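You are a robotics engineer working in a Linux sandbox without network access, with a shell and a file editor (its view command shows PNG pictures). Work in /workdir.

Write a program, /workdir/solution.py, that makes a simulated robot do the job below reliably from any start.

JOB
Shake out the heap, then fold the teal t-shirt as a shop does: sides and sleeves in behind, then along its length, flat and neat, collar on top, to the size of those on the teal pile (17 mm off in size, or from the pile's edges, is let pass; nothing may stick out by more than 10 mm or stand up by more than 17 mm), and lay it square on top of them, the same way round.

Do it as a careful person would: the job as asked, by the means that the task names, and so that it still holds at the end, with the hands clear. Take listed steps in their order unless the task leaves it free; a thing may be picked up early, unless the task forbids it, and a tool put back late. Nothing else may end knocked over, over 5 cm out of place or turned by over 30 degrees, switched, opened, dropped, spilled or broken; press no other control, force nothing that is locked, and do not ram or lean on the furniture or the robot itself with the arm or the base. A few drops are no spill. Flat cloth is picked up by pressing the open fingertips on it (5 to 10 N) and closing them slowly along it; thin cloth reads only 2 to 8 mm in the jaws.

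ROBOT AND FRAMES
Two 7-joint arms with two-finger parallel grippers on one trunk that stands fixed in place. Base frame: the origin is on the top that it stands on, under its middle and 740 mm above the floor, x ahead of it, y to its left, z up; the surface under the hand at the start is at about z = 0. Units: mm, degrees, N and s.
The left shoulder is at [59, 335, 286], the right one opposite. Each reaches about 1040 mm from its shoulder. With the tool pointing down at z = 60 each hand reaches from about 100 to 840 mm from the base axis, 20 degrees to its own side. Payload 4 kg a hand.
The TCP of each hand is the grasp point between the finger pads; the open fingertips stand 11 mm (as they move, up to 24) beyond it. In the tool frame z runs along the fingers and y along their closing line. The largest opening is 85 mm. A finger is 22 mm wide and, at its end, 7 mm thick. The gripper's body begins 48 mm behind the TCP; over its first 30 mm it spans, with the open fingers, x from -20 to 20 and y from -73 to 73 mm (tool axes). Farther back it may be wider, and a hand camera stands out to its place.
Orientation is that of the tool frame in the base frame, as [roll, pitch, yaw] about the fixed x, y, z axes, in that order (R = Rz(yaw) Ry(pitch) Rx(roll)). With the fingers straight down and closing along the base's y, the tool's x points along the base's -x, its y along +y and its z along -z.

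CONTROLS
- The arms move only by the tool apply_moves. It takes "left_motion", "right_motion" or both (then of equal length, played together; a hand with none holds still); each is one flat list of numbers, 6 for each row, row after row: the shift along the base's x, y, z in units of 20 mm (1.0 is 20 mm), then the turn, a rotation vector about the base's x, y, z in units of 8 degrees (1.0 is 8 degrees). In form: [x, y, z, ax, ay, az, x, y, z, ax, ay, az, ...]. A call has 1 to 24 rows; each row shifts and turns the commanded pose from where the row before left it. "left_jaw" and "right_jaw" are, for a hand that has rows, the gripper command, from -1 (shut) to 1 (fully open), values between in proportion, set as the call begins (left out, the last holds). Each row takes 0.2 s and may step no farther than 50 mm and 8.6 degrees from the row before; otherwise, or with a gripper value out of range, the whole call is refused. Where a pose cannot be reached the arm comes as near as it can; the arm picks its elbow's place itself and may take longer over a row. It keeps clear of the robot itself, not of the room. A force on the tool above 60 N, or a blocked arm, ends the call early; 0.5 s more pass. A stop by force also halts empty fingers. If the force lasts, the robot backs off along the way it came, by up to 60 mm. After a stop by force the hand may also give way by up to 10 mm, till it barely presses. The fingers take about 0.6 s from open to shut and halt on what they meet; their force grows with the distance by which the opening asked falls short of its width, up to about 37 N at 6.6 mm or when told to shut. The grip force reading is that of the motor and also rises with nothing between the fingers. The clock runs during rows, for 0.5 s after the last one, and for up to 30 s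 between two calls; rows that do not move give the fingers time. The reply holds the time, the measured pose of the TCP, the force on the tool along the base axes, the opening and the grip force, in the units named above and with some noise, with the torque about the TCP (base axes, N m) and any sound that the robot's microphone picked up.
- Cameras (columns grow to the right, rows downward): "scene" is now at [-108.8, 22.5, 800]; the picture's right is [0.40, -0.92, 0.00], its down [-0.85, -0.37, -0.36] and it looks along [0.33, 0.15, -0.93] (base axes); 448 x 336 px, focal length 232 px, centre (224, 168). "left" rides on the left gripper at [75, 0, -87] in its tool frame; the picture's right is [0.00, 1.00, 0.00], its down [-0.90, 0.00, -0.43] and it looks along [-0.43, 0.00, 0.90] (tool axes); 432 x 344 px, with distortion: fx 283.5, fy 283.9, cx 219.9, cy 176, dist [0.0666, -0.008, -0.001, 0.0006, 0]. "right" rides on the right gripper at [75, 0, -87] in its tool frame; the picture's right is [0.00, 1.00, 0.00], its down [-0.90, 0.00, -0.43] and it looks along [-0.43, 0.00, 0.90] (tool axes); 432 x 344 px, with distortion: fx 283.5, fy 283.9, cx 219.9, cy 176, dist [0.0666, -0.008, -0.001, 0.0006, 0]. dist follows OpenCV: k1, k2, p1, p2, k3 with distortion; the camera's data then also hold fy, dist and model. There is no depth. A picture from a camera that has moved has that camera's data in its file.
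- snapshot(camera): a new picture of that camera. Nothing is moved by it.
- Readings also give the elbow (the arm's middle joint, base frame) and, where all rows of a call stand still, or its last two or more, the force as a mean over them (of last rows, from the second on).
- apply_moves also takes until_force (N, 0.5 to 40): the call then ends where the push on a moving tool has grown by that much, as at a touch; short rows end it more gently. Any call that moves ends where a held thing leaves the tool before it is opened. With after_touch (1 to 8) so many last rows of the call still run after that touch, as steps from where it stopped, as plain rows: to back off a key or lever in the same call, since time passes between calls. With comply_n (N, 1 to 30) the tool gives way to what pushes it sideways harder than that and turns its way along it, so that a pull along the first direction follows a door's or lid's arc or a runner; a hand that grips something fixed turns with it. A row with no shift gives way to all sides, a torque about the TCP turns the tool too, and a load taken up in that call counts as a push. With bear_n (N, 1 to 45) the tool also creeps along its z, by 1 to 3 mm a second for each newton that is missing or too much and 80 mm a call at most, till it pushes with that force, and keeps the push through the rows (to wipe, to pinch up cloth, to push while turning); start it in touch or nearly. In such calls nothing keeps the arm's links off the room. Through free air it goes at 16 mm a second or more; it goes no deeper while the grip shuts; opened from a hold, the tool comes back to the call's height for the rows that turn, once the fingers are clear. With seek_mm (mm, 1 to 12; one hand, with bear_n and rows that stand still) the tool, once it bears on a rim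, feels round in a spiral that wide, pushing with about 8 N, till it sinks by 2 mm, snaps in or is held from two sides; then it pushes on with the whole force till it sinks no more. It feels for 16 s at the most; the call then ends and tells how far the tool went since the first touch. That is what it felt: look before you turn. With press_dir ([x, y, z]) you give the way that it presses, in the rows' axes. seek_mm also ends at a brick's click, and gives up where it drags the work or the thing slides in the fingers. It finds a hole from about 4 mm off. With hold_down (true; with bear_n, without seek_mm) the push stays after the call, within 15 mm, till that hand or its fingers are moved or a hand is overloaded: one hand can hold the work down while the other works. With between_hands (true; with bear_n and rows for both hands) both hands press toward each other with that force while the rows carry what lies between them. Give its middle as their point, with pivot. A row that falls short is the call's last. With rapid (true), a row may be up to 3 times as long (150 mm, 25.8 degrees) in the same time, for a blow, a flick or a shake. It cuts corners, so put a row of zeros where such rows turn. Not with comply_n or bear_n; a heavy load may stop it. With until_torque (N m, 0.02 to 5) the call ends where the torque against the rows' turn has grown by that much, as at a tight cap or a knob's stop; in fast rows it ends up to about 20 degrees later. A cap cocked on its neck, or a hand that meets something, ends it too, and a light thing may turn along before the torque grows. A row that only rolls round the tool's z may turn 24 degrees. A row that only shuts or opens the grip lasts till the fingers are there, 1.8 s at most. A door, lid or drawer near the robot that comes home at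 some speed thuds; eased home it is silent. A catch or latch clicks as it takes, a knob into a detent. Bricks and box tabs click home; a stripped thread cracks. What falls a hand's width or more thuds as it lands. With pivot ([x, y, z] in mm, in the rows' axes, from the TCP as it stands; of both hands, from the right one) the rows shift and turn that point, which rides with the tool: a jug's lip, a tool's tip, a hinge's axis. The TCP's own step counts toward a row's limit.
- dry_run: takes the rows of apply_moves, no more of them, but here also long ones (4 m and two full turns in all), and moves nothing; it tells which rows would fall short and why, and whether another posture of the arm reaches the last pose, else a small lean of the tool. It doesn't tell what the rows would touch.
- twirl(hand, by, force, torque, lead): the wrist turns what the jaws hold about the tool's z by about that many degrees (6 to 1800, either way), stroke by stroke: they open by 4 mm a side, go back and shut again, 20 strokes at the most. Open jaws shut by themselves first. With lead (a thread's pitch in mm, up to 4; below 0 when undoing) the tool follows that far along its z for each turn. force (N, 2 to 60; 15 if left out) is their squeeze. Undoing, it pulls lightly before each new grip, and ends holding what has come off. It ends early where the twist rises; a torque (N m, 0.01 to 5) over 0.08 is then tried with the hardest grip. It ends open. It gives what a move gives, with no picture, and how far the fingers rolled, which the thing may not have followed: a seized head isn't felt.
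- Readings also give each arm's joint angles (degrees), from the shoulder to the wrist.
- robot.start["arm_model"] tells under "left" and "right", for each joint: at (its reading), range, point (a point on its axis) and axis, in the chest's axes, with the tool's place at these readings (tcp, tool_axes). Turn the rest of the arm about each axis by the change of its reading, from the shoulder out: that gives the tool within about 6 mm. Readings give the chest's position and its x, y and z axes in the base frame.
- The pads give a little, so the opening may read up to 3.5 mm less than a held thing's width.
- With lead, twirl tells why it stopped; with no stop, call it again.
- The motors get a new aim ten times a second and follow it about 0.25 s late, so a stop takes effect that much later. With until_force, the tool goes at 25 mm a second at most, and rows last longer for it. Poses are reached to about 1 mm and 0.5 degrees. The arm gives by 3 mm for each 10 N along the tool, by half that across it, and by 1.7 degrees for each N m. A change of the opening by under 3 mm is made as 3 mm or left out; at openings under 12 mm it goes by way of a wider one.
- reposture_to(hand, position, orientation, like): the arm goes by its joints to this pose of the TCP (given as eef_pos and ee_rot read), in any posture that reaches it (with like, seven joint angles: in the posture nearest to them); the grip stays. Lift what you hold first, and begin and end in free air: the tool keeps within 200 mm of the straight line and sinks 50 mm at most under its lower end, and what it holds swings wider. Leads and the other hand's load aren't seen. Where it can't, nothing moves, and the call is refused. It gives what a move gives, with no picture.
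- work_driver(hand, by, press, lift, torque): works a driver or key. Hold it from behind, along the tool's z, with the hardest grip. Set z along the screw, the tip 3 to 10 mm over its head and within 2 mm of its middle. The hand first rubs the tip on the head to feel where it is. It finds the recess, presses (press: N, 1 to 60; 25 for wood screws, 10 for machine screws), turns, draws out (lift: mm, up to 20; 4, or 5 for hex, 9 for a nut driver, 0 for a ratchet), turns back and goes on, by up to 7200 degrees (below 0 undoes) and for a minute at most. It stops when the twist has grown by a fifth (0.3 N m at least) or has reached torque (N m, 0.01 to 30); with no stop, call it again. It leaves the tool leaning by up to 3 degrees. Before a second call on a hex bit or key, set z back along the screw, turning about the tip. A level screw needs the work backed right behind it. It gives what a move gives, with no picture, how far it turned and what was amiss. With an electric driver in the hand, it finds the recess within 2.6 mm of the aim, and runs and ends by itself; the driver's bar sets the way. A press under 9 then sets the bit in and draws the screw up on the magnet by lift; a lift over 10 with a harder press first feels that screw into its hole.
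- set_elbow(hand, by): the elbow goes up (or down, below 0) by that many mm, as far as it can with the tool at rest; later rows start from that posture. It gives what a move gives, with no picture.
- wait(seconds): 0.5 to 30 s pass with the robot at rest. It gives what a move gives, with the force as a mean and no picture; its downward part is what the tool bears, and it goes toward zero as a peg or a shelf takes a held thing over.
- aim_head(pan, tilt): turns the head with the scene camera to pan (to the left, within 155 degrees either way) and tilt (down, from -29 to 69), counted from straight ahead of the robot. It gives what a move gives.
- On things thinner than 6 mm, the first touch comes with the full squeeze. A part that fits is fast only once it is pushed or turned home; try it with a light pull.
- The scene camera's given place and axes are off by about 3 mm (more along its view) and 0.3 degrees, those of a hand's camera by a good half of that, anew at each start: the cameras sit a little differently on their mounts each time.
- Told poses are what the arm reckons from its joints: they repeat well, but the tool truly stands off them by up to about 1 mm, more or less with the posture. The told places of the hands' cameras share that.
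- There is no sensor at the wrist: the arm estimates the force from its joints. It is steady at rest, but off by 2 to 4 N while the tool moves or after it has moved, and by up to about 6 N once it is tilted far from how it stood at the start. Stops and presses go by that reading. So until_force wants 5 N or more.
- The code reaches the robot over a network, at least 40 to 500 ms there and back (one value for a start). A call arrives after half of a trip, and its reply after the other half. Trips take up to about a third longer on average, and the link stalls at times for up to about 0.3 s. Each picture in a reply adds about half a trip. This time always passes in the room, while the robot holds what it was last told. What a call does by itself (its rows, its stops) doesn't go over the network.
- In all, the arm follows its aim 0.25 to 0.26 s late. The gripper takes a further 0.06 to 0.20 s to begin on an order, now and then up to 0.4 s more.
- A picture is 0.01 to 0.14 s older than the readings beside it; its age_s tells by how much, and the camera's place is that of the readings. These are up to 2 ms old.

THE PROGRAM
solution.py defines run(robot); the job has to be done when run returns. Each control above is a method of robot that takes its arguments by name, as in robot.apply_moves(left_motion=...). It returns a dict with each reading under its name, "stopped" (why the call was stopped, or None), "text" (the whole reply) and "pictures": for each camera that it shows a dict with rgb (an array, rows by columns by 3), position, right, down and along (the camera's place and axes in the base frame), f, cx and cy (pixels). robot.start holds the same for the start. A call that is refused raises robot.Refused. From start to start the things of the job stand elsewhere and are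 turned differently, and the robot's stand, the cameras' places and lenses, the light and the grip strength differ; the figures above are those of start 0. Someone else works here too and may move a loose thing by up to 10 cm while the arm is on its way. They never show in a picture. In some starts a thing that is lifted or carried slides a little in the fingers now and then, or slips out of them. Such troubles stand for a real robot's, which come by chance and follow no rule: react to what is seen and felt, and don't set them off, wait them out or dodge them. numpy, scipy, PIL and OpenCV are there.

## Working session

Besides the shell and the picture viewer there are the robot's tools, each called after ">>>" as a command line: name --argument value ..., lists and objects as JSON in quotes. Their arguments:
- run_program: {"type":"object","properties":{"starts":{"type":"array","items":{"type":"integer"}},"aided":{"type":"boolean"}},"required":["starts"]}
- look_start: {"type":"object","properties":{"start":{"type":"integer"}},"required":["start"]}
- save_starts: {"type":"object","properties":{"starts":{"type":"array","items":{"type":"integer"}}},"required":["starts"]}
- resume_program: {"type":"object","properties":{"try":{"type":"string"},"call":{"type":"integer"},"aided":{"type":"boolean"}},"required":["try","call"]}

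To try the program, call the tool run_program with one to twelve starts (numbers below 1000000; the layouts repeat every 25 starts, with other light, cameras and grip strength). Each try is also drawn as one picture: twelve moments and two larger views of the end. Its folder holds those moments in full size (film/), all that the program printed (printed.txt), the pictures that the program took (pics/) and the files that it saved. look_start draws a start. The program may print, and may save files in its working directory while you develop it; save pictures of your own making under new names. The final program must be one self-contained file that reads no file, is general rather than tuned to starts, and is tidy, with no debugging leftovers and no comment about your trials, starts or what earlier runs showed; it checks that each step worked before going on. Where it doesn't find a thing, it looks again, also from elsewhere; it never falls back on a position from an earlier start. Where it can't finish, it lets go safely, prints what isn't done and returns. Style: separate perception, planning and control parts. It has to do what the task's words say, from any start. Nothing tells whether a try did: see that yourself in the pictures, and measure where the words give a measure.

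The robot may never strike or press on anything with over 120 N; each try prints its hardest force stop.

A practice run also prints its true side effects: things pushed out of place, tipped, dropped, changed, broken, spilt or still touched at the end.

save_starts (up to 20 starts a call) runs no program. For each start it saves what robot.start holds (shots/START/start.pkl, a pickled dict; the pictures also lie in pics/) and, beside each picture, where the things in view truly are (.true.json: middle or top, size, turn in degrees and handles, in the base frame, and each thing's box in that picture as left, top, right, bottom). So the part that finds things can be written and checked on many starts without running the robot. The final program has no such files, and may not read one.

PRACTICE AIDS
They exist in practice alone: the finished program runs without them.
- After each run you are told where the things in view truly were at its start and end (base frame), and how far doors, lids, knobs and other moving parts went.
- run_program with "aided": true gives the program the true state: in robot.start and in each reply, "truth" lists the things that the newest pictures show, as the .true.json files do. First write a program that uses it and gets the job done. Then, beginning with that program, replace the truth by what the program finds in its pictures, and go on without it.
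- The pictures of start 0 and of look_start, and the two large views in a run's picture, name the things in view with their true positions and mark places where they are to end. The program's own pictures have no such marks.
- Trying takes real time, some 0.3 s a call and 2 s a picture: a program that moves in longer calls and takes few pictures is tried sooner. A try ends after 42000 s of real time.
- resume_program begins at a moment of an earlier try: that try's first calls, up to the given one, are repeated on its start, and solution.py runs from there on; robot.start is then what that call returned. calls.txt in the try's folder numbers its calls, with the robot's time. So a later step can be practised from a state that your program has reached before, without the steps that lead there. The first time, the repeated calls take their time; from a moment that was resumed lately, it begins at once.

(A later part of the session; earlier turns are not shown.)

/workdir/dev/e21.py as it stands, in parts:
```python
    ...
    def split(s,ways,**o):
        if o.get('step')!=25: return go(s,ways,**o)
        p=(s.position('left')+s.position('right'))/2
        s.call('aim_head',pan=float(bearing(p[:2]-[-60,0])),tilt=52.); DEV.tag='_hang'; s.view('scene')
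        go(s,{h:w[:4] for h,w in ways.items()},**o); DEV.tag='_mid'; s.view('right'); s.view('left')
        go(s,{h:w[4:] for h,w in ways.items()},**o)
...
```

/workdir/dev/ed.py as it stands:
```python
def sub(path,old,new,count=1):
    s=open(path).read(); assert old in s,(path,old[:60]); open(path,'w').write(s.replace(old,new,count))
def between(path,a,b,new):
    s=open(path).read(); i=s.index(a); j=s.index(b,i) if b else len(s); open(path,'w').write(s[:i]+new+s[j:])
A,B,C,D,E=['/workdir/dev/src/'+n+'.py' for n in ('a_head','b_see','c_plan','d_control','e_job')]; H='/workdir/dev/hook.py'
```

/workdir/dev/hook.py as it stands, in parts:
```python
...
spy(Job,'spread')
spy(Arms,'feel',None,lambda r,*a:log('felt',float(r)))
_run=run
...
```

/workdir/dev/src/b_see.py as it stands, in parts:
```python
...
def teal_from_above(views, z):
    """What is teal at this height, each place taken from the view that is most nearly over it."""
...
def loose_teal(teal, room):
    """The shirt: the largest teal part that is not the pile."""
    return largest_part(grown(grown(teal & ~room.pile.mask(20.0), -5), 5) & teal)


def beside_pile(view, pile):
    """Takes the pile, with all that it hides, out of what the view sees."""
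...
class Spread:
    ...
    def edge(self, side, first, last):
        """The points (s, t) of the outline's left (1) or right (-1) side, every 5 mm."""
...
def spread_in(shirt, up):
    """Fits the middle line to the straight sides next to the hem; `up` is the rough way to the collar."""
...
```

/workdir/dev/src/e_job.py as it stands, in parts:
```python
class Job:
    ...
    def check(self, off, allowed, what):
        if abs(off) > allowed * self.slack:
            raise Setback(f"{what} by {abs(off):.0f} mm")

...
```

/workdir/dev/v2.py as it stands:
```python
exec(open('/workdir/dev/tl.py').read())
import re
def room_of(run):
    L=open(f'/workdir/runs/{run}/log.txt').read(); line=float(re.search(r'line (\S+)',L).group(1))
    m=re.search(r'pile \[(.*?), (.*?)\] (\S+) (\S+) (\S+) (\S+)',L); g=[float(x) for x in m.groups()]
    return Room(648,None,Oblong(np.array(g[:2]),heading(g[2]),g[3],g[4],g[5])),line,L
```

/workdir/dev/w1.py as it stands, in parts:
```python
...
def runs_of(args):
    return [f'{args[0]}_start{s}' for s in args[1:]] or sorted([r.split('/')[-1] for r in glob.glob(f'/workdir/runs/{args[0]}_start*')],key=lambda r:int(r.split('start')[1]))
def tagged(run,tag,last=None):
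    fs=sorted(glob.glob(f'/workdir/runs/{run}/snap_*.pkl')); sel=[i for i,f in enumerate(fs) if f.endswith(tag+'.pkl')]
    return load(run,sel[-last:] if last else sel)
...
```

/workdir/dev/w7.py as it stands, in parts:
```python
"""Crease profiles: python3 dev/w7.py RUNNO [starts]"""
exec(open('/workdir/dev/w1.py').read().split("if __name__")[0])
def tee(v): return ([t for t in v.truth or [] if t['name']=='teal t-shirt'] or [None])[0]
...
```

```bash
cd /workdir; cat dev/src/e_job.py; cat dev/mock.py; cat dev/build.sh
```

```text
class Job:
    """The steps of the job, each followed by a look at what it has done."""

    def __init__(self, robot):
        self.arms = Arms(robot)
        self.room = None
        self.line = 0.0
        self.shirt = None
        self.prints = []
        self.openings = 0
        self.misses = 0
        self.slack = 1.0
        self.undone = "the shirt is not shaken out, folded or on the pile"

    def do(self):
        views = self.survey()
        for tries_left in reversed(range(3)):
            self.slack = 1.0 if tries_left else 1.6
            try:
                self.undone = "the shirt is not spread, folded or on the pile"
                flat = self.spread(views or self.look_round())
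                self.undone = "the shirt is not folded or on the pile"
                up = self.fold(flat)
                self.undone = "the folded shirt is not on the pile"
                self.stack(up)
                self.undone = "the shirt does not lie square on the pile"
                return self.finish()
            except Setback as trouble:
                if not tries_left:
                    raise
                print(f"Beginning again: {trouble}.")
                self.let_go()
                views = None

    def check(self, off, allowed, what):
        if abs(off) > allowed * self.slack:
            raise Setback(f"{what} by {abs(off):.0f} mm")

    def insist(self, step, *arguments, look=None):
        """Does a step that begins with a pinch; after a new look if the pinch has missed."""
        self.misses = 0
        while True:
            try:
                return step(*arguments)
            except Missed:
                self.misses += 1
                if self.misses > 2:
                    raise
                (look or self.look_at_work)()

    # Looking

    def look(self, places, height, **options):
        for hand in HANDS:
            if hand not in places:
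                self.arms.rest(hand)
        return self.arms.look_from(camera_poses(places, height, self.room, **options))

    def look_round(self):
        for hand in HANDS:
            self.arms.straighten(hand)
        return [view for left, right in (((380, 250), (380, -280)), ((300, 560), (330, 20)))
                for view in self.look({"left": left, "right": right}, 560)]

    def survey(self):
        views = self.look_round()
        self.room = Room(wall_distance(views) or 640.0, clutter(views), self.find_pile(views))
        self.line = work_line(self.room)
        return views

    def find_pile(self, views):
        for place in ((170, 640), (200, 150), (450, 650), (450, -200), None):
            prints = [(distance(view.place[:2], xy), xy) for view in views for drops in view.print_drops()
                      for xy in view.at_height(drops[1:2], 50.0)]
            if prints:
                return self.measure_pile(min(prints, key=lambda found: found[0])[1], views)
            if place:
                views = self.look({"left" if place[1] > 200 else "right": place}, 520)
        raise Setback("the pile is not to be seen")

    def measure_pile(self, near, earlier):
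        over = self.look({"left": near}, 440, towards=near)
        views = over + earlier
        for aside in ((130, 0), (60, 120), (60, -120)):
            views += self.look({"left": near + aside}, 440, towards=near)
            drops = raised_print(views)
            if drops is not None:
                return pile_in(over[0], drops)
        raise Setback("the pile cannot be measured")

    def look_at_pile(self):
        """Measures the pile's place anew, in case it has been moved."""
        for aside in ((0, 0), (0, 0), (90, 0), (60, 90)):
            before = self.room.pile
            view, = self.look({"left": before.middle + aside}, 440, towards=before.middle)
            drops = print_near(view, before.middle, before.top)
            if drops is not None:
                self.room.pile = pile_in(view, drops)
                if distance(before.middle, self.room.pile.middle) < 25.0:
                    return
        raise Setback("the pile is no longer to be seen")

    def find_heap(self, views=None):
        """Looks at the shirt from several sides; tells whether it lies on the table."""
        def footprint(views):
            return loose_teal(teal_footprint([beside_pile(view, self.room.pile) for view in views])[0], self.room)

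        self.shirt = footprint(views or self.look_round())
        if area_of(self.shirt) < 7000.0:
            return False
        middle = MAP_XY[self.shirt].mean(axis=0)
        hand = "right" if middle[0] < 330 and middle[1] < 330 or middle[1] < 0 else "left"
        self.shirt = footprint([view for aside in ((100, -70), (110, 90), (-30, 80), (-30, -100))
                                for view in self.look({hand: middle + aside}, 440, towards=middle)])
        return True

    def look_at_work(self, z=4.0):
        views = self.look({hand: (360.0, self.line + SIDE[hand] * 110) for hand in HANDS}, 500,
                          yaws={hand: SIDE[hand] * 90.0 for hand in HANDS})
        teal, _ = teal_from_above([beside_pile(view, self.room.pile) for view in views], z)
        self.shirt, self.prints = loose_teal(teal, self.room), prints_in(views)
        return views

    # Taking and letting go

    def pinch(self, poses, opening, over=90.0, least=0.8):
        """Takes up cloth at these poses, in which the open fingertips would touch what it lies on."""
        arms, room = self.arms, self.room
        arms.travel(reaching({hand: shifted(p, z=over + 110.0) for hand, p in poses.items()}, room, opening), opening)
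        for hand in poses:
            arms.straighten(hand)
        if not self.misses and has_moved(self.shirt, [arms.view(hand) for hand in poses]):
            raise Missed("the shirt has been moved")
        arms.travel(reaching({hand: shifted(p, z=over) for hand, p in poses.items()}, room, opening))
        empty = poses
        for _ in range(2):
            arms.press(empty)
            arms.set_jaws(empty, 0.0)
            empty = {hand: p for hand, p in empty.items() if arms.width(hand) < least}
            if not empty:
                return
            arms.set_jaws(empty, opening + 10.0, rows=2)
        self.release(poses, opening)
        raise Missed("a pinch came up empty")

    def carry(self, wanted, **options):
        self.arms.go(ways_through(wanted, self.room), **options)
        self.arms.check_hold(wanted)

    def release(self, hands, opening, away=((0.0, 0.0, 0.0), (0.0, 0.0, 105.0))):
        """Opens the jaws and draws the fingers out of the cloth, and from there on by these shifts."""
        arms = self.arms
        arms.set_jaws(hands, opening, rows=2)
        wanted = {hand: [np.r_[along_fingers(arms.aim[hand], -43.0) + step, arms.aim[hand][3:]] for step in away] for hand in hands}
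        with suppress(Setback):
            arms.go(ways_through(wanted, self.room, opening), holding=False)

    def let_go(self):
        """Puts down on the work line whatever the hands hold, and takes them away."""
        arms = self.arms
        shut = [hand for hand in HANDS if arms.jaws.get(hand) == 0.0]
        if shut:
            middle = np.mean([arms.aim[hand][:3] for hand in shut], axis=0)
            if middle[2] > 90.0 and any(map(arms.holds, shut)):
                steps = [(*middle[:2], 400.0), (500.0, self.line, 400.0), (480.0, self.line, 330.0), (270.0, self.line, 70.0)]
                with suppress(Setback):
                    arms.go(ways_through({hand: [arms.aim[hand] + np.r_[step - middle, 0, 0, 0] for step in steps] for hand in shut},
                                         self.room))
            self.release(shut, HEAP_OPENING)
        arms.rest_both()

    def approach(self, hand, p, opening):
        """Brings one hand over this pose, with the other out of its way."""
        self.arms.rest(OTHER[hand])
        self.arms.travel(reaching({hand: shifted(p, z=150.0)}, self.room, opening), opening)
        self.arms.straighten(hand)

    def pat(self, hand, spots, closing, z, yaw=None, opening=50.0, depth=0.0):
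        """Presses the open fingertips down to this height at each spot; with a depth, to where they first feel the cloth."""
        arms, poses = self.arms, []
        for spot in spots:
            poses.append(pinch_poses({hand: Pinch(spot, closing, 0.5, z=z, yaw=yaw)}, opening, self.room)[0][hand])
            yaw = poses[-1][3]
        self.approach(hand, poses[0], opening)
        lower = arms.feel(hand, poses[0], depth) if depth else 0.0
        way = [shifted(p, z=dz - lower) for p in poses for dz in (55.0, 14.0, 0.0, 0.0, 45.0)]
        arms.go({hand: way + [shifted(way[-1], z=60.0)]}, holding=False, step=48.0)

    # Shaking out

    def spread(self, views):
        """Shakes the shirt out till it lies flat on its front, with its hem to the wall."""
        if self.find_heap(views):
            self.insist(self.open_heap, look=self.find_heap)
        else:
            self.take_off_pile()
        by_hem, pulls, front_up = 0, 0, False
        for _ in range(12):
            views = self.look_at_work()
            flat = None if self.prints else flat_in(self.shirt)
            if flat and (pulls == 2 or ridge_in(views, flat) < 0.05):
                return flat
            if flat:
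                self.insist(self.pull_out_pleat, flat.up)
                self.look_at_work()
                by_hem, pulls = 0, pulls + 1
            hem = hem_in(self.shirt, self.prints, self.room.pile)
            if hem and (by_hem < 3 or front_up):
                front_up = self.insist(self.spread_by_hem, front_up or front_is_up(self.prints, hem))
                by_hem += 1
            else:
                self.insist(self.open_heap)
                by_hem, front_up = 0, False
        raise Setback("the shirt does not come to lie flat")

    def hang(self, way, ahead, z):
        """Lifts what the hands hold and brings it over a lane that runs this way."""
        lane = lane_for(self.arms.aim, self.line, way)
        top = lane.through((ahead, z))
        up = {hand: shifted(p, z=90.0) for hand, p in self.arms.aim.items()}
        self.carry({hand: [up[hand], (up[hand] + top[hand][0]) / 2] + top[hand] for hand in HANDS})
        return lane

    def draw_taut(self, lane, ahead, z, most, ease):
        """Moves the hands apart till the cloth between them pulls; gives the lane of that width, less the ease."""
        arms = self.arms
        arms.move(ways_through(replace(lane, half=most).through((ahead, z)), self.room), step=20.0, until_force=6.0)
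        arms.check_hold(HANDS)
        return replace(lane, half=distance(arms.position("left"), arms.position("right")) / 2 - ease)

    def shake(self, lane, ahead, z):
        top = ways_through(lane.through((ahead, z + 50.0)), self.room)
        self.arms.go({hand: [shifted(p, z=dz) for dz in (0, -110, -110, 0, 0, -110, -110, -50)]
                      for hand, (p,) in top.items()}, step=140.0, rapid=True)

    def open_heap(self):
        """Shakes the shirt by two far ends and draws it out over the table; by one end if it does not fall open."""
        self.pinch(farthest_grips(self.shirt, self.room), HEAP_OPENING, over=140.0)
        lane = self.draw_taut(self.hang((1.0, 0.0), 0.0, 440.0), 0.0, 440.0, 240.0, 6.0)
        self.openings += 1
        if lane.half < 150.0:
            hand = HANDS[self.openings % 2]
            self.release([OTHER[hand]], HEAP_OPENING, [(0.0, SIDE[OTHER[hand]] * 60.0, 0.0)])
            self.arms.rest(OTHER[hand])
            return self.shake_by_one_end(hand)
        self.shake(lane, 0.0, 440.0)
        far = self.room.wall - WORK_X - 118.0
        lane = replace(lane, half=lane.half - 15.0)
        self.carry(lane.through((far, 400), (far - 10, 330), (far - 140, 220), (far - 270, 100)), step=40)
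        self.release(HANDS, HEAP_OPENING)

    def shake_by_one_end(self, hand):
        """Lets the shirt fall open from one hand and draws it out slantwise, so that both ends can be taken."""
        here = self.arms.aim[hand]
        lane = Lane(np.array([WORK_X, self.line]), heading(-45.0 * SIDE[hand]), 0.0, {hand: here[3]})
        self.carry({hand: [shifted(here, z=max(450.0 - here[2], 0.0))] + lane.through((0.0, 550.0))[hand]})
        self.shake(lane, 0.0, 550.0)
        self.carry(lane.through((200, 520), (200, 440), (0, 270), (-220, 70)), step=40)
        self.release([hand], HEAP_OPENING)

    def take_off_pile(self):
        """Takes back a shirt that has not come to lie on the pile as it should."""
        arms, pile = self.arms, self.room.pile
        pinch = Pinch(pile.point(60.0, 55.0), pile.up, 0.2, z=pile.top + 64.0)
        start = pinch_poses({"left": pinch}, HEAP_OPENING, self.room)[0]["left"]
        self.approach("left", start, HEAP_OPENING)
        arms.feel("left", start, 52.0, force=5.0)
        arms.set_jaws(["left"], 0.0)
        if not arms.holds("left"):
            self.release(["left"], HEAP_OPENING)
            raise Setback("the shirt is neither on the table nor on the pile")
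        self.shake_by_one_end("left")

    def spread_by_hem(self, front_up):
        """Shakes the shirt by the corners of its hem and draws it out flat on its front.

        If the hands would have to cross for that, it is only turned sideways, front up; tells whether so.
        """
        hem = hem_in(self.shirt, self.prints, self.room.pile)
        if not hem:
            return front_up
        sideways = (-1 if front_up else 1) * hem.out[0] < -0.4
        self.pinch(pinch_poses(hem_pinches(hem, front_up != sideways), 28.0, self.room)[0], 28.0)
        if sideways:
            lane = self.hang((0.0, -1.0 if self.line > 0 else 1.0), -60.0, 480.0)
            self.carry(lane.through((-140, 425), (-10, 230), (125, 55), (145, 32)), step=40)
        else:
            lane = self.hang((1.0, 0.0), -50.0, 530.0)
            lane = self.draw_taut(lane, -50.0, 530.0, lane.half + 30.0, 3.0)
            self.shake(lane, -50.0, 530.0)
            far = self.room.wall - WORK_X - 92.0
            self.carry(lane.through((-130, 495), (-205, 462), (-220, 425), (-130, 335), (20, 180), (far - 30, 55), (far, 32)), step=40)
        self.release(HANDS, 36.0)
        return sideways

    def pull_out_pleat(self, up):
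        self.pinch(pinch_poses(pleat_pinches(spread_in(self.shirt, up)), 30.0, self.room)[0], 30.0)
        lane = lane_between(self.arms.aim)
        self.carry(lane.through((0.0, 90.0)))
        self.carry(self.draw_taut(lane, 0.0, 90.0, lane.half + 45.0, 6.0).through((0.0, 34.0)))
        self.release(HANDS, 36.0)

    # Folding

    def fold(self, flat):
        """Folds both sides in and then the hem up; tells which way the collar points."""
        pile = self.room.pile
        wanted = side_crease(pile)
        first = side_of("left", flat.up)

        self.insist(self.fold_side, flat, "left", wanted - 8.0)
        self.look_at_work(5.0)
        flat = flat.followed(self.shirt, -first)
        over = flat.edge_line(first, 30.0, flat.length - 70.0) - wanted
        self.check(over(flat.length / 2), 22.0, "the first side's crease is off")

        self.insist(self.fold_side, flat, "right", lambda s: wanted(s) - 4.0 - np.clip(over(s), -7.0, 7.0))
        self.look_at_work(8.0)
        strip = spread_in(self.shirt, flat.up)
        left, right = [strip.edge(side, strip.length - 210.0, strip.length - 55.0)[:, 1] for side in (1, -1)]
        self.check(abs(left - right - pile.width - 3.0).max(), 17.0, "the width is off")
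        for hand in HANDS:
            spots = [(s, wanted(s) - 10.0) for s in (42, 140, 240)] + [(335, 66), (310, 30)]
            self.pat(hand, [strip.point(s, side_of(hand, strip.up) * t) for s, t in spots], strip.up, 9.0, SIDE[hand] * 270.0)

        self.look_at_work(8.0)
        self.insist(lambda: self.turn_over(length_fold(spread_in(self.shirt, strip.up), pile.length - 9.0), 30.0))
        self.look_at_work(12.0)
        folded = folded_in(self.shirt, strip.up)
        self.check(folded.length + 2.0 - pile.length, 15.0, "the length is off")
        self.check(sticking_out(self.shirt, folded), 12.0, "a part sticks out")
        self.pat("right", [folded.point(*spot) for spot in ((55, -45), (55, 45), (15, 45), (15, -45))], left_of(folded.up), 15.0, -180.0)
        return folded.up

    def fold_side(self, flat, hand, crease):
        if self.misses:
            flat = spread_in(self.shirt, flat.up) if hand == "left" else flat.followed(self.shirt, side_of(hand, flat.up))
        self.turn_over(side_fold(flat, hand, crease), 32.0)

    def turn_over(self, parts, opening):
        """If a hand loses the flap on the way, the other takes it back."""
        arms = self.arms
        self.pinch(pinch_poses({hand: part.pinch for hand, part in parts.items()}, opening, self.room)[0], opening)
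        ways = ways_through({hand: part.way_from(arms.aim[hand]) for hand, part in parts.items()}, self.room)
        try:
            arms.go(ways, step=35)
        except Setback as trouble:
            arms.move({hand: way[arms.off(ways).argmin()::-1] for hand, way in ways.items()}, step=35)
            self.release(parts, opening)
            raise Missed(trouble)
        self.release(parts, 26.0)

    # Stacking

    def stack(self, up):
        self.look_at_pile()
        self.look_at_work(12.0)
        self.insist(self.lay_on_pile, up)

    def lay_on_pile(self, up):
        """Takes the folded shirt, which lies on its front, by its foot and turns it over on to the pile."""
        arms, room, folded = self.arms, self.room, folded_in(self.shirt, up)
        grips, _ = pinch_poses(foot_pinches(folded, self.shirt, 12.0 + 4.0 * self.misses), 50.0, room)
        bites = {hand: folded.local(along_fingers(p, BITE)[:2]) * [1, -1] + [16.0, 0.0] for hand, p in grips.items()}
        laying = laying_ways(room.pile, folded.length, bites, room)
        lifting = {hand: [shifted(p, along * folded.up, z) for along, z in ((20, 55), (60, 120), (130, 200), (130, 295))]
                   for hand, p in grips.items()}
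        lifting = ways_through(lifting, room)
        across = ways_through(swing({hand: lifting[hand][-1] for hand in HANDS}, {hand: laying[hand][0] for hand in HANDS}), room)

        self.pinch(grips, 50.0, least=3.5)
        arms.go({hand: lifting[hand] + across[hand] + laying[hand][:1] for hand in HANDS}, step=40)
        arms.check_hold(HANDS)
        arms.go({hand: way[1:] for hand, way in laying.items()}, step=25)
        arms.check_hold(HANDS)
        self.release(HANDS, 34.0, [np.r_[ahead * room.pile.up, z] for ahead, z in ((-8, 0), (20, 60), (60, 130))])
        arms.move({hand: laying[hand][:1] + across[hand][::-1] for hand in HANDS}, step=80.0, rapid=True)

    def finish(self):
        """Pats the shirt on the pile flat, squares it up and looks how it lies."""
        pile = self.room.pile
        spots = [(15, 45), (55, 45), (55, -45), (15, -45), (-35, -45), (-85, -45), (-85, 45), (-35, 45)]
        with suppress(Setback):
            self.pat("left", [pile.point(*spot) for spot in spots], left_of(pile.up), pile.top + 38.0, opening=44.0, depth=32.0)
        views = [view for aside in ((110, -70), (200, 0), (110, 70), (0, 0))
                 for view in self.look({"left": pile.middle + aside}, 400, towards=pile.middle)]
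        drops = raised_print(views)
        if drops is None or drops[:, 2].mean() < pile.top + 12.0:
            raise Setback("its print is not on top")
        shirt = on_pile(views[-1], pile)
        for _ in range(3):
            off = misfit(shirt, pile)
            if max(map(abs, off)) < 5.0:
                break
            self.slide(*off)
            shirt = on_pile(self.look({"left": pile.middle}, 400, towards=pile.middle)[0], pile)
        self.check(sticking_out(shirt, pile), 19.0, "it hangs over")
        self.arms.rest_both()

    def slide(self, along, head, foot):
        """Presses on the shirt on the pile and slides it back by this misfit."""
        arms, pile = self.arms, self.room.pile
        spot = Pinch(pile.point(25.0 if abs(head) > abs(foot) else -25.0, 0.0), pile.up, 0.5, z=pile.top + 42.0)
        start = pinch_poses({"left": spot}, 80.0, self.room)[0]["left"]
        self.approach("left", start, 80.0)
        arms.feel("left", start, 36.0, force=6.0)
        end = squared(arms.aim["left"], pile, along, head, foot)
        arms.move({"left": [end, end]}, step=5.0)
        arms.go({"left": shifted(arms.aim["left"], z=90.0)}, holding=False)


def run(robot):
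    job = Job(robot)
    try:
        job.do()
    except (Setback, robot.Refused) as trouble:
        print(f"Not done: {job.undone} ({trouble}).")
        try:
            job.let_go()
        except (Setback, robot.Refused) as trouble:
            print(f"The hands could not be taken clear ({trouble}).")
    else:
        print("Done: the shirt lies folded on the pile.")
"""Dry check of solution.py against saved pictures: python3 dev/mock.py RUN"""
import sys,os,glob,pickle,numpy as np,time
sys.path.insert(0,'/workdir'); import solution as S
from scipy.spatial.transform import Rotation as R
run=sys.argv[1]; st=run.split('start')[1]
snaps=[(f.split('/')[-1][9:-4],pickle.load(open(f,'rb'))) for f in sorted(glob.glob(f'/workdir/runs/{run}/snap_*.pkl'))]
d=f'/tmp/mock_start{st}'; os.makedirs(d,exist_ok=True); os.chdir(d); os.system('rm -f *.txt *.pkl')
class Robot:
    class Refused(Exception): pass
    def __init__(s):
        s.st=dict(snaps[0][1]['state']); s.st.update(text='',stopped=None); s.start=dict(s.st); s.used=set()
    def rep(s,dt=0.5): s.st['time']+=dt; return dict(s.st)
    def apply_moves(s,**k):
        n=0
        for h in S.HANDS:
            m=k.get(h+'_motion')
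            if m is None: continue
            m=np.reshape(m,(-1,6)); assert 1<=len(m)<=24; n=len(m); f=3 if k.get('rapid') else 1
            assert np.linalg.norm(m[:,:3],axis=1).max()*20<=50*f+1e-6 and np.linalg.norm(m[:,3:],axis=1).max()*8<=8.6*f,(m,)
            p=np.array(s.st[h+'_eef_pos']); r=R.from_euler('xyz',s.st[h+'_ee_rot'],degrees=True)
            for row in m: p=p+20*row[:3]; r=R.from_rotvec(8*row[3:],degrees=True)*r
            s.st[h+'_eef_pos']=p.tolist(); s.st[h+'_ee_rot']=r.as_euler('xyz',degrees=True).tolist()
            if h+'_jaw' in k: s.st[h+'_grip_width']=max((k[h+'_jaw']+1)*42.5,5.0)
            tip=p+r.apply([0,0,S.tip_length(s.st[h+'_grip_width'])])
            s.st[h+'_force']=[0,0,max(0,(5-tip[2])*3)]
        return s.rep(0.5+0.2*n)
    def dry_run(s,**k): return {'text':'fine'}
    def reposture_to(s,**k): raise s.Refused()
    def wait(s,seconds): return s.rep(seconds)
    def set_elbow(s,**k): return s.rep()
    def aim_head(s,**k): return s.rep()
robot=Robot()
TINT={D['cam']:S.View(D['pic'],D['cam'],D['state']).tint for n,D in snaps[:2]}
def view(self,camera):
    tag=S.DEV.tag
    if not any(n.endswith(tag) for n,D in snaps): tag={'_sidepat':'_side2','_foldpat':'_fold','_pat':'_end','_slid':'_pat','_lay3':'_lay2','_lay0':'_lay1','_pile':'','_hover':S.DEV.after or '_heap'}.get(tag,tag)
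    if S.DEV.tag=='_pile' and tag=='': D=snaps[4][1]; return S.View(D['pic'],D['cam'],D['state'],TINT.get(D['cam']))
    c=[i for i,(n,D) in enumerate(snaps) if n==camera+tag] or [i for i,(n,D) in enumerate(snaps) if n.endswith(tag)] or [len(snaps)-1]
    i=([i for i in c if i not in robot.used] or c[-1:])[0]; robot.used.add(i); D=snaps[i][1]
    return S.View(D['pic'],D['cam'],D['state'],TINT.get(D['cam']))
S.Arms.view=view
t=time.time(); S.run(robot); print('cpu',round(time.time()-t),'sim',round(robot.st['time']))
print(''.join(l[:230].rstrip()+'\n' for l in open('log.txt') if len(sys.argv)>2 or not l.startswith(('[','   ['))))
#!/bin/bash
cd /workdir; if [ -n "$1" ]; then cat dev/src/*.py dev/hook.py "$@" > solution.py; else cat dev/src/*.py > solution.py; fi; python3 -c "import solution" && date
```

```bash
cd /workdir; sed -i "s/spy(Arms,'feel',None,lambda r,\*a:/spy(Arms,'feel',None,lambda r,*a,**k:/" dev/hook.py; grep -n "lambda" dev/hook.py | head -40; cat dev/w1.py; ls runs | tail -30
```

```text
27:        f=lambda h:f"{np.round(L[h+'_eef_pos']).astype(int).tolist()} F{np.round(L[h+'_force']).astype(int).tolist()} w{L[h+'_grip_width']} q{[int(L[h+'_joint angles'][i]) for i in (0,1,2,6)]}"
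41:def tagged(t): return lambda *a,**k: setattr(DEV,'tag',t(*a) if callable(t) else t)
42:def then(t): return lambda *a,**k: setattr(DEV,'after',t(*a) if callable(t) else t)
43:obl=lambda p:(p.middle,round(bearing(p.up),1),float(p.width),float(p.length),float(p.top))
44:spy(Job,'survey',None,lambda r,j:log('pile',*obl(j.room.pile),'wall',j.room.wall,'line',j.line))
46:spy(Job,'look_at_work',tagged(lambda *a:DEV.after))
47:spy(Job,'look_at_pile',tagged('_pile'),lambda r,j:log('pile2',*obl(j.room.pile)))
48:spy(Job,'pinch',tagged('_hover'),lambda r,j,poses,*a,**k:log('pinched',*poses.values(),[j.arms.width(h) for h in poses]))
51:spy(Job,'draw_taut',None,lambda r,j,lane,*a:log('span',2*lane.half,2*r.half))
52:spy(Job,'fold_side',None,then(lambda r,j,f,h,c:'_side1' if h=='left' else '_side2'))
53:spy(None,'length_fold',lambda s,l:log('strip',s.hem,bearing(s.up),s.length,s.half),then('_fold'))
54:spy(Job,'pat',None,lambda *a,**k:setattr(DEV,'after',{'_side2':'_sidepat','_fold':'_foldpat'}.get(DEV.after,DEV.after)))
56:spy(Job,'let_go',lambda j:log('LETGO'))
57:spy(Job,'check',lambda j,off,allowed,what:log('check',what,float(off)))
58:spy(None,'flat_in',None,lambda f,s:log('flat',*([f.hem,bearing(f.up),f.length,f.half] if f else ['no',area_of(s)])))
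59:spy(None,'hem_in',None,lambda h,*a:log('hem',*([distance(h.left,h.right),bearing(h.out)] if h else ['no'])))
60:spy(None,'ridge_in',None,lambda r,*a:log('ridge',1000*r))
61:spy(Job,'take_off_pile',lambda j:log('TAKEOFF'),then('_lay0'))
62:spy(Job,'shake_by_one_end',lambda j,h:log('BYONE',h))
63:spy(None,'folded_in',None,lambda o,*a:log('folded',*obl(o)))
64:spy(None,'pile_in',None,lambda o,*a:log('onpile',*obl(o)))
65:spy(None,'has_moved',None,lambda r,*a:r and log('MOVED'))
66:spy(None,'laying_ways',None,lambda r,p,l,b,room:log('laying',*b.values(),*[w[-1] for w in r.values()]))
67:spy(None,'misfit',None,lambda r,*a:log('misfit',*r))
69:spy(Job,'pull_out_pleat',lambda *a:log('PULL'),then('_lay3'))
72:spy(Arms,'feel',None,lambda r,*a,**k:log('felt',float(r)))
"""End views against the true pile: python3 dev/w1.py RUNNO [starts]"""
exec(open('/workdir/dev/v2.py').read())
import os
TRUE=pickle.load(open('/workdir/dev/truepiles.pkl','rb')) if os.path.exists('/workdir/dev/truepiles.pkl') else {}
def runs_of(args):
    return [f'{args[0]}_start{s}' for s in args[1:]] or sorted([r.split('/')[-1] for r in glob.glob(f'/workdir/runs/{args[0]}_start*')],key=lambda r:int(r.split('start')[1]))
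def tagged(run,tag,last=None):
    fs=sorted(glob.glob(f'/workdir/runs/{run}/snap_*.pkl')); sel=[i for i,f in enumerate(fs) if f.endswith(tag+'.pkl')]
    return load(run,sel[-last:] if last else sel)
def true_pile(run):
    k=int(run.split('start')[1])%25
    if k not in TRUE:
        for f in sorted(glob.glob(f'/workdir/runs/{run}/snap_*.pkl'))[:8]:
            for t in pickle.load(open(f,'rb'))['truth'] or []:
                if t['name']=='folded teal t-shirt' and t['centre'][2]>45: TRUE[k]=(t['centre'][0],t['centre'][1],t['yaw']+90)
        pickle.dump(TRUE,open('/workdir/dev/truepiles.pkl','wb'))
    if k not in TRUE: p=room_of(run)[0].pile; return Oblong(p.middle,p.up,189,229,62)
    x,y,a=TRUE[k]; return Oblong(np.array([x,y],float),heading(a),189,229,62)
def upright(vs,P,mm,z,label):
    c=Canvas(vs,P.middle,200,200,mm,z); c.box(P,(255,0,0)); n=c.im.shape[0]
    im=cv2.warpAffine(c.im,cv2.getRotationMatrix2D((n/2,n/2),-bearing(P.up),1),(n,n)); a,b=int(50/mm),int(70/mm)
    im=im[a:-a,b:-b].copy(); cv2.putText(im,label,(3,12),0,.45,(255,0,0),1); return im
if __name__=='__main__':
    ims=[]
    for run in runs_of(sys.argv[1:]):
        vs=tagged(run,'_pat',4)
        if not vs: print(run,'no end'); continue
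        P=true_pile(run); L=open(f'/workdir/runs/{run}/log.txt').read()
        t=[t for t in vs[0].truth or [] if t['name']=='teal t-shirt']; s=''
        if t:
            t=t[0]; f=lambda k:'%d,%d'%tuple(P.local(np.array(k[:2]))); s='z%d c %s n %s box %s hem %s'%(t['top_z'],f(t['centre']),f(t['neck']),' '.join(map(f,t['corners'])),' '.join(map(f,t['own_corners'][:2])))
        g=lambda p:(re.findall(p,L) or ['-'])[-1]
        print(run[9:],s,'| fold',g(r'folded \[.*?\] \S+ (\S+ \S+)'),'w',g(r'pinched .* (\[[\d.]+, [\d.]+\])\n'),'felt',g(r'felt (\S+)'),'over',g(r'hangs over (\S+)\n'))
        ims.append(upright(vs[:1],P,1.2,80,run[9:]))
    sheet(ims,6)
016_start8
016_start9
017_start14
017_start3
018_start25
018_start26
018_start28
018_start29
018_start30
018_start31
018_start32
018_start33
018_start35
018_start37
018_start38
018_start39
019_start25
020_start26
021_start50
021_start51
021_start52
021_start54
021_start55
021_start56
021_start57
021_start59
021_start61
021_start62
021_start63
021_start64
```

```bash
cd /workdir; cat > /tmp/wc.py <<'EOF'
exec(open('/workdir/dev/w1.py').read().split("if __name__")[0])
for r in ('018','021'):
  for run in runs_of([r]):
    vs=tagged(run,'_side2',2)
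    if not vs: print(run,'none'); continue
    room=room_of(run)[0]
    teal,_=teal_from_above([beside_pile(v,room.pile) for v in vs],8.0); sh=loose_teal(teal,room)
    try:
        st=spread_in(sh,(-1.,0))
        l,rr=[st.edge(s,st.length-210,st.length-55)[:,1] for s in (1,-1)]
        w=l-rr
        print(run,'pile w %.0f'%room.pile.width,'L %.0f'%st.length,np.round(w[::4]).astype(int),'dev %.1f'%abs(w-room.pile.width-3).max())
    except Setback as e: print(run,e)
EOF
python3 /tmp/wc.py; cat dev/v2.py | head -60
```

```text
018_start25 pile w 184 L 428 [186 188 187 186 190 192 194 194] dev 7.0
018_start26 pile w 180 L 421 [182 180 180 180 180 184 186 186] dev 3.0
018_start28 pile w 181 L 437 [182 182 182 182 182 182 186 186] dev 2.1
018_start29 pile w 179 L 435 [186 184 182 182 184 186 190 192] dev 10.7
018_start30 pile w 178 L 423 [180 180 178 181 184 186 188 190] dev 9.3
018_start31 pile w 180 L 435 [181 182 183 183 185 187 188 189] dev 6.1
018_start32 pile w 182 L 429 [191 189 189 192 191 193 195 193] dev 10.0
018_start33 pile w 180 L 426 [184 185 185 186 188 192 196 198] dev 16.1
018_start35 pile w 181 L 432 [184 182 180 180 182 180 182 180] dev 8.2
018_start37 none
018_start38 pile w 178 L 420 [182 180 178 180 180 182 184 182] dev 3.0
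018_start39 pile w 180 L 420 [176 172 169 172 174 177 182 182] dev 16.1
021_start50 pile w 181 L 430 [176 174 174 174 174 176 178 178] dev 11.8
021_start51 pile w 180 L 430 [170 170 172 176 176 182 187 190] dev 13.0
021_start52 pile w 178 L 425 [166 166 166 166 168 168 172 172] dev 14.9
021_start54 pile w 178 L 431 [164 164 164 168 171 174 175 180] dev 17.0
021_start55 pile w 178 L 430 [168 168 168 168 170 172 172 170] dev 13.5
021_start56 pile w 180 L 437 [173 173 171 172 173 175 178 179] dev 12.3
021_start57 pile w 180 L 431 [174 176 176 174 178 178 180 180] dev 8.4
021_start59 pile w 178 L 429 [180 182 180 181 184 186 188 188] dev 7.6
021_start61 pile w 180 L 408 [168 167 166 165 171 175 177 182] dev 17.9
021_start62 none
021_start63 pile w 179 L 428 [164 164 166 168 167 172 178 179] dev 17.7
021_start64 pile w 181 L 430 [183 180 178 178 178 181 179 180] dev 5.7
exec(open('/workdir/dev/tl.py').read())
import re
def room_of(run):
    L=open(f'/workdir/runs/{run}/log.txt').read(); line=float(re.search(r'line (\S+)',L).group(1))
    m=re.search(r'pile \[(.*?), (.*?)\] (\S+) (\S+) (\S+) (\S+)',L); g=[float(x) for x in m.groups()]
    return Room(648,None,Oblong(np.array(g[:2]),heading(g[2]),g[3],g[4],g[5])),line,L
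```

```bash
cd /workdir; python3 - <<'EOF'
exec(open('dev/ed.py').read())
sub(E,'self.check(abs(left - right - pile.width - 3.0).max(), 17.0, "the width is off")','self.check((left - right).max() - pile.width - 5.0, 15.0, "the width is off")')
EOF
sed -i "s/ims.append(upright(vs\[:1\],P,1.2,80,run\[9:\]))/ims.append(upright((tagged(run,'_slid',1) or vs[-1:]) if int(run[:3])>21 else vs[:1],P,1.2,80,run[9:]))/" dev/w1.py
dev/build.sh dev/e22.py; for r in 021_start50 021_start61; do python3 dev/mock.py $r | cut -c1-160 | tail -32; done
```

```text
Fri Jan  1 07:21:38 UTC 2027
pile [259.1, 286.9] 17.7 181.0 221.5 52.37 wall 644.0 line -70.0
pinched [80.1, 122.4, 22.7, 118.4, -4.3, 7.9] [240.0, 21.2, 21.3, -121.7, -0.0, -0.0] [5.0, 5.0]
span 185.27 468.0
hem 292.88 3.99
hem 292.88 3.99
pinched [410.3, 77.5, 23.3, 274.0, 0.0, -0.0] [428.4, -182.7, 23.3, -266.0, -0.0, 0.0] [5.0, 5.0]
span 256.88 310.88
flat [577.8, -71.6] 179.8 425.61 159.01
ridge 21.04
pinched [280.3, 109.2, 23.0, 179.8, -0.0, 0.0] [558.3, 69.5, 23.0, -0.2, 0.0, -0.0] [5.0, 5.0]
check the first side's crease is off -1.81
pinched [565.0, -199.5, 24.0, 1.5, 6.0, 0.2] [273.5, -246.4, 24.0, -178.5, -6.0, -0.2] [5.0, 5.0]
check the width is off -7.83
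strip [587.3, -75.4] 178.24 429.93 87.35
pinched [574.9, -21.7, 23.7, 268.2, -0.1, -3.0] [571.6, -128.3, 23.7, -271.8, 0.1, 3.0] [5.0, 5.0]
folded [275.6, -69.4] 179.6 184.0 212.0 20.0
check the length is off -7.5
check a part sticks out 1.03
onpile [259.0, 286.4] 17.6 182.0 222.0 52.37
pile2 [259.0, 286.4] 17.6 182.0 222.0 52.37
folded [275.7, -68.4] 178.6 181.0 213.0 20.0
laying [-74.0, 63.5] [-75.0, -58.2] [184.3, 332.7, 104.4, 287.6, -18.0, -18.0] [204.3, 206.3, 104.4, -72.4, 0.0, 6.0]
pinched [367.3, -6.2, 21.2, 268.6, -0.1, -3.0] [365.2, -134.5, 23.2, -91.4, 0.5, 21.0] [5.0, 5.0]
felt 32.0
misfit 19.31 -0.86 -1.93
felt 36.0
misfit 19.31 -0.86 -1.93
felt 36.0
misfit 19.31 -0.86 -1.93
felt 36.0
check it hangs over 16.3

span 267.79 321.79
flat [568.0, 7.0] 180.0 401.97 159.0
MOVED
SETBACK in pinch : the shirt has been moved
SETBACK in turn_over : the shirt has been moved
SETBACK in fold_side : the shirt has been moved
pinched [296.0, 186.8, 23.0, 220.0, -0.0, -0.0] [548.0, 148.0, 23.0, -0.0, 0.0, -0.0] [5.0, 5.0]
check the first side's crease is off -7.12
MOVED
SETBACK in pinch : the shirt has been moved
SETBACK in turn_over : the shirt has been moved
SETBACK in fold_side : the shirt has been moved
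pinched [553.3, -121.6, 23.0, 2.1, 0.0, 0.0] [285.2, -166.1, 23.0, -177.9, -0.0, -0.0] [5.0, 5.0]
check the width is off -0.76
strip [580.7, 12.6] -176.84 407.59 85.24
MOVED
SETBACK in pinch : the shirt has been moved
SETBACK in turn_over : the shirt has been moved
strip [392.9, 5.1] -175.99 213.27 88.97
pinched [375.1, 58.9, 23.7, 274.0, 0.2, -3.0] [382.8, -50.8, 23.7, -266.0, -0.2, 3.0] [5.0, 5.0]
folded [290.2, -3.1] -175.2 178.0 206.5 20.0
check the length is off -11.5
check a part sticks out 7.05
onpile [284.0, 341.4] -20.2 178.5 220.0 55.76
pile2 [284.0, 341.4] -20.2 178.5 220.0 55.76
folded [289.9, -2.7] -174.5 179.0 208.0 20.0
laying [-76.0, 65.5] [-75.0, -57.5] [236.0, 431.7, 107.8, 249.8, -3.0, -9.0] [194.0, 308.9, 107.8, -110.2, 3.0, 15.0]
pinched [375.2, 71.3, 20.6, 275.5, 0.0, -0.0] [386.6, -57.7, 23.3, -84.5, -2.3, 23.9] [5.0, 5.0]
felt 32.0
SETBACK in finish : its print is not on top
LETGO
```

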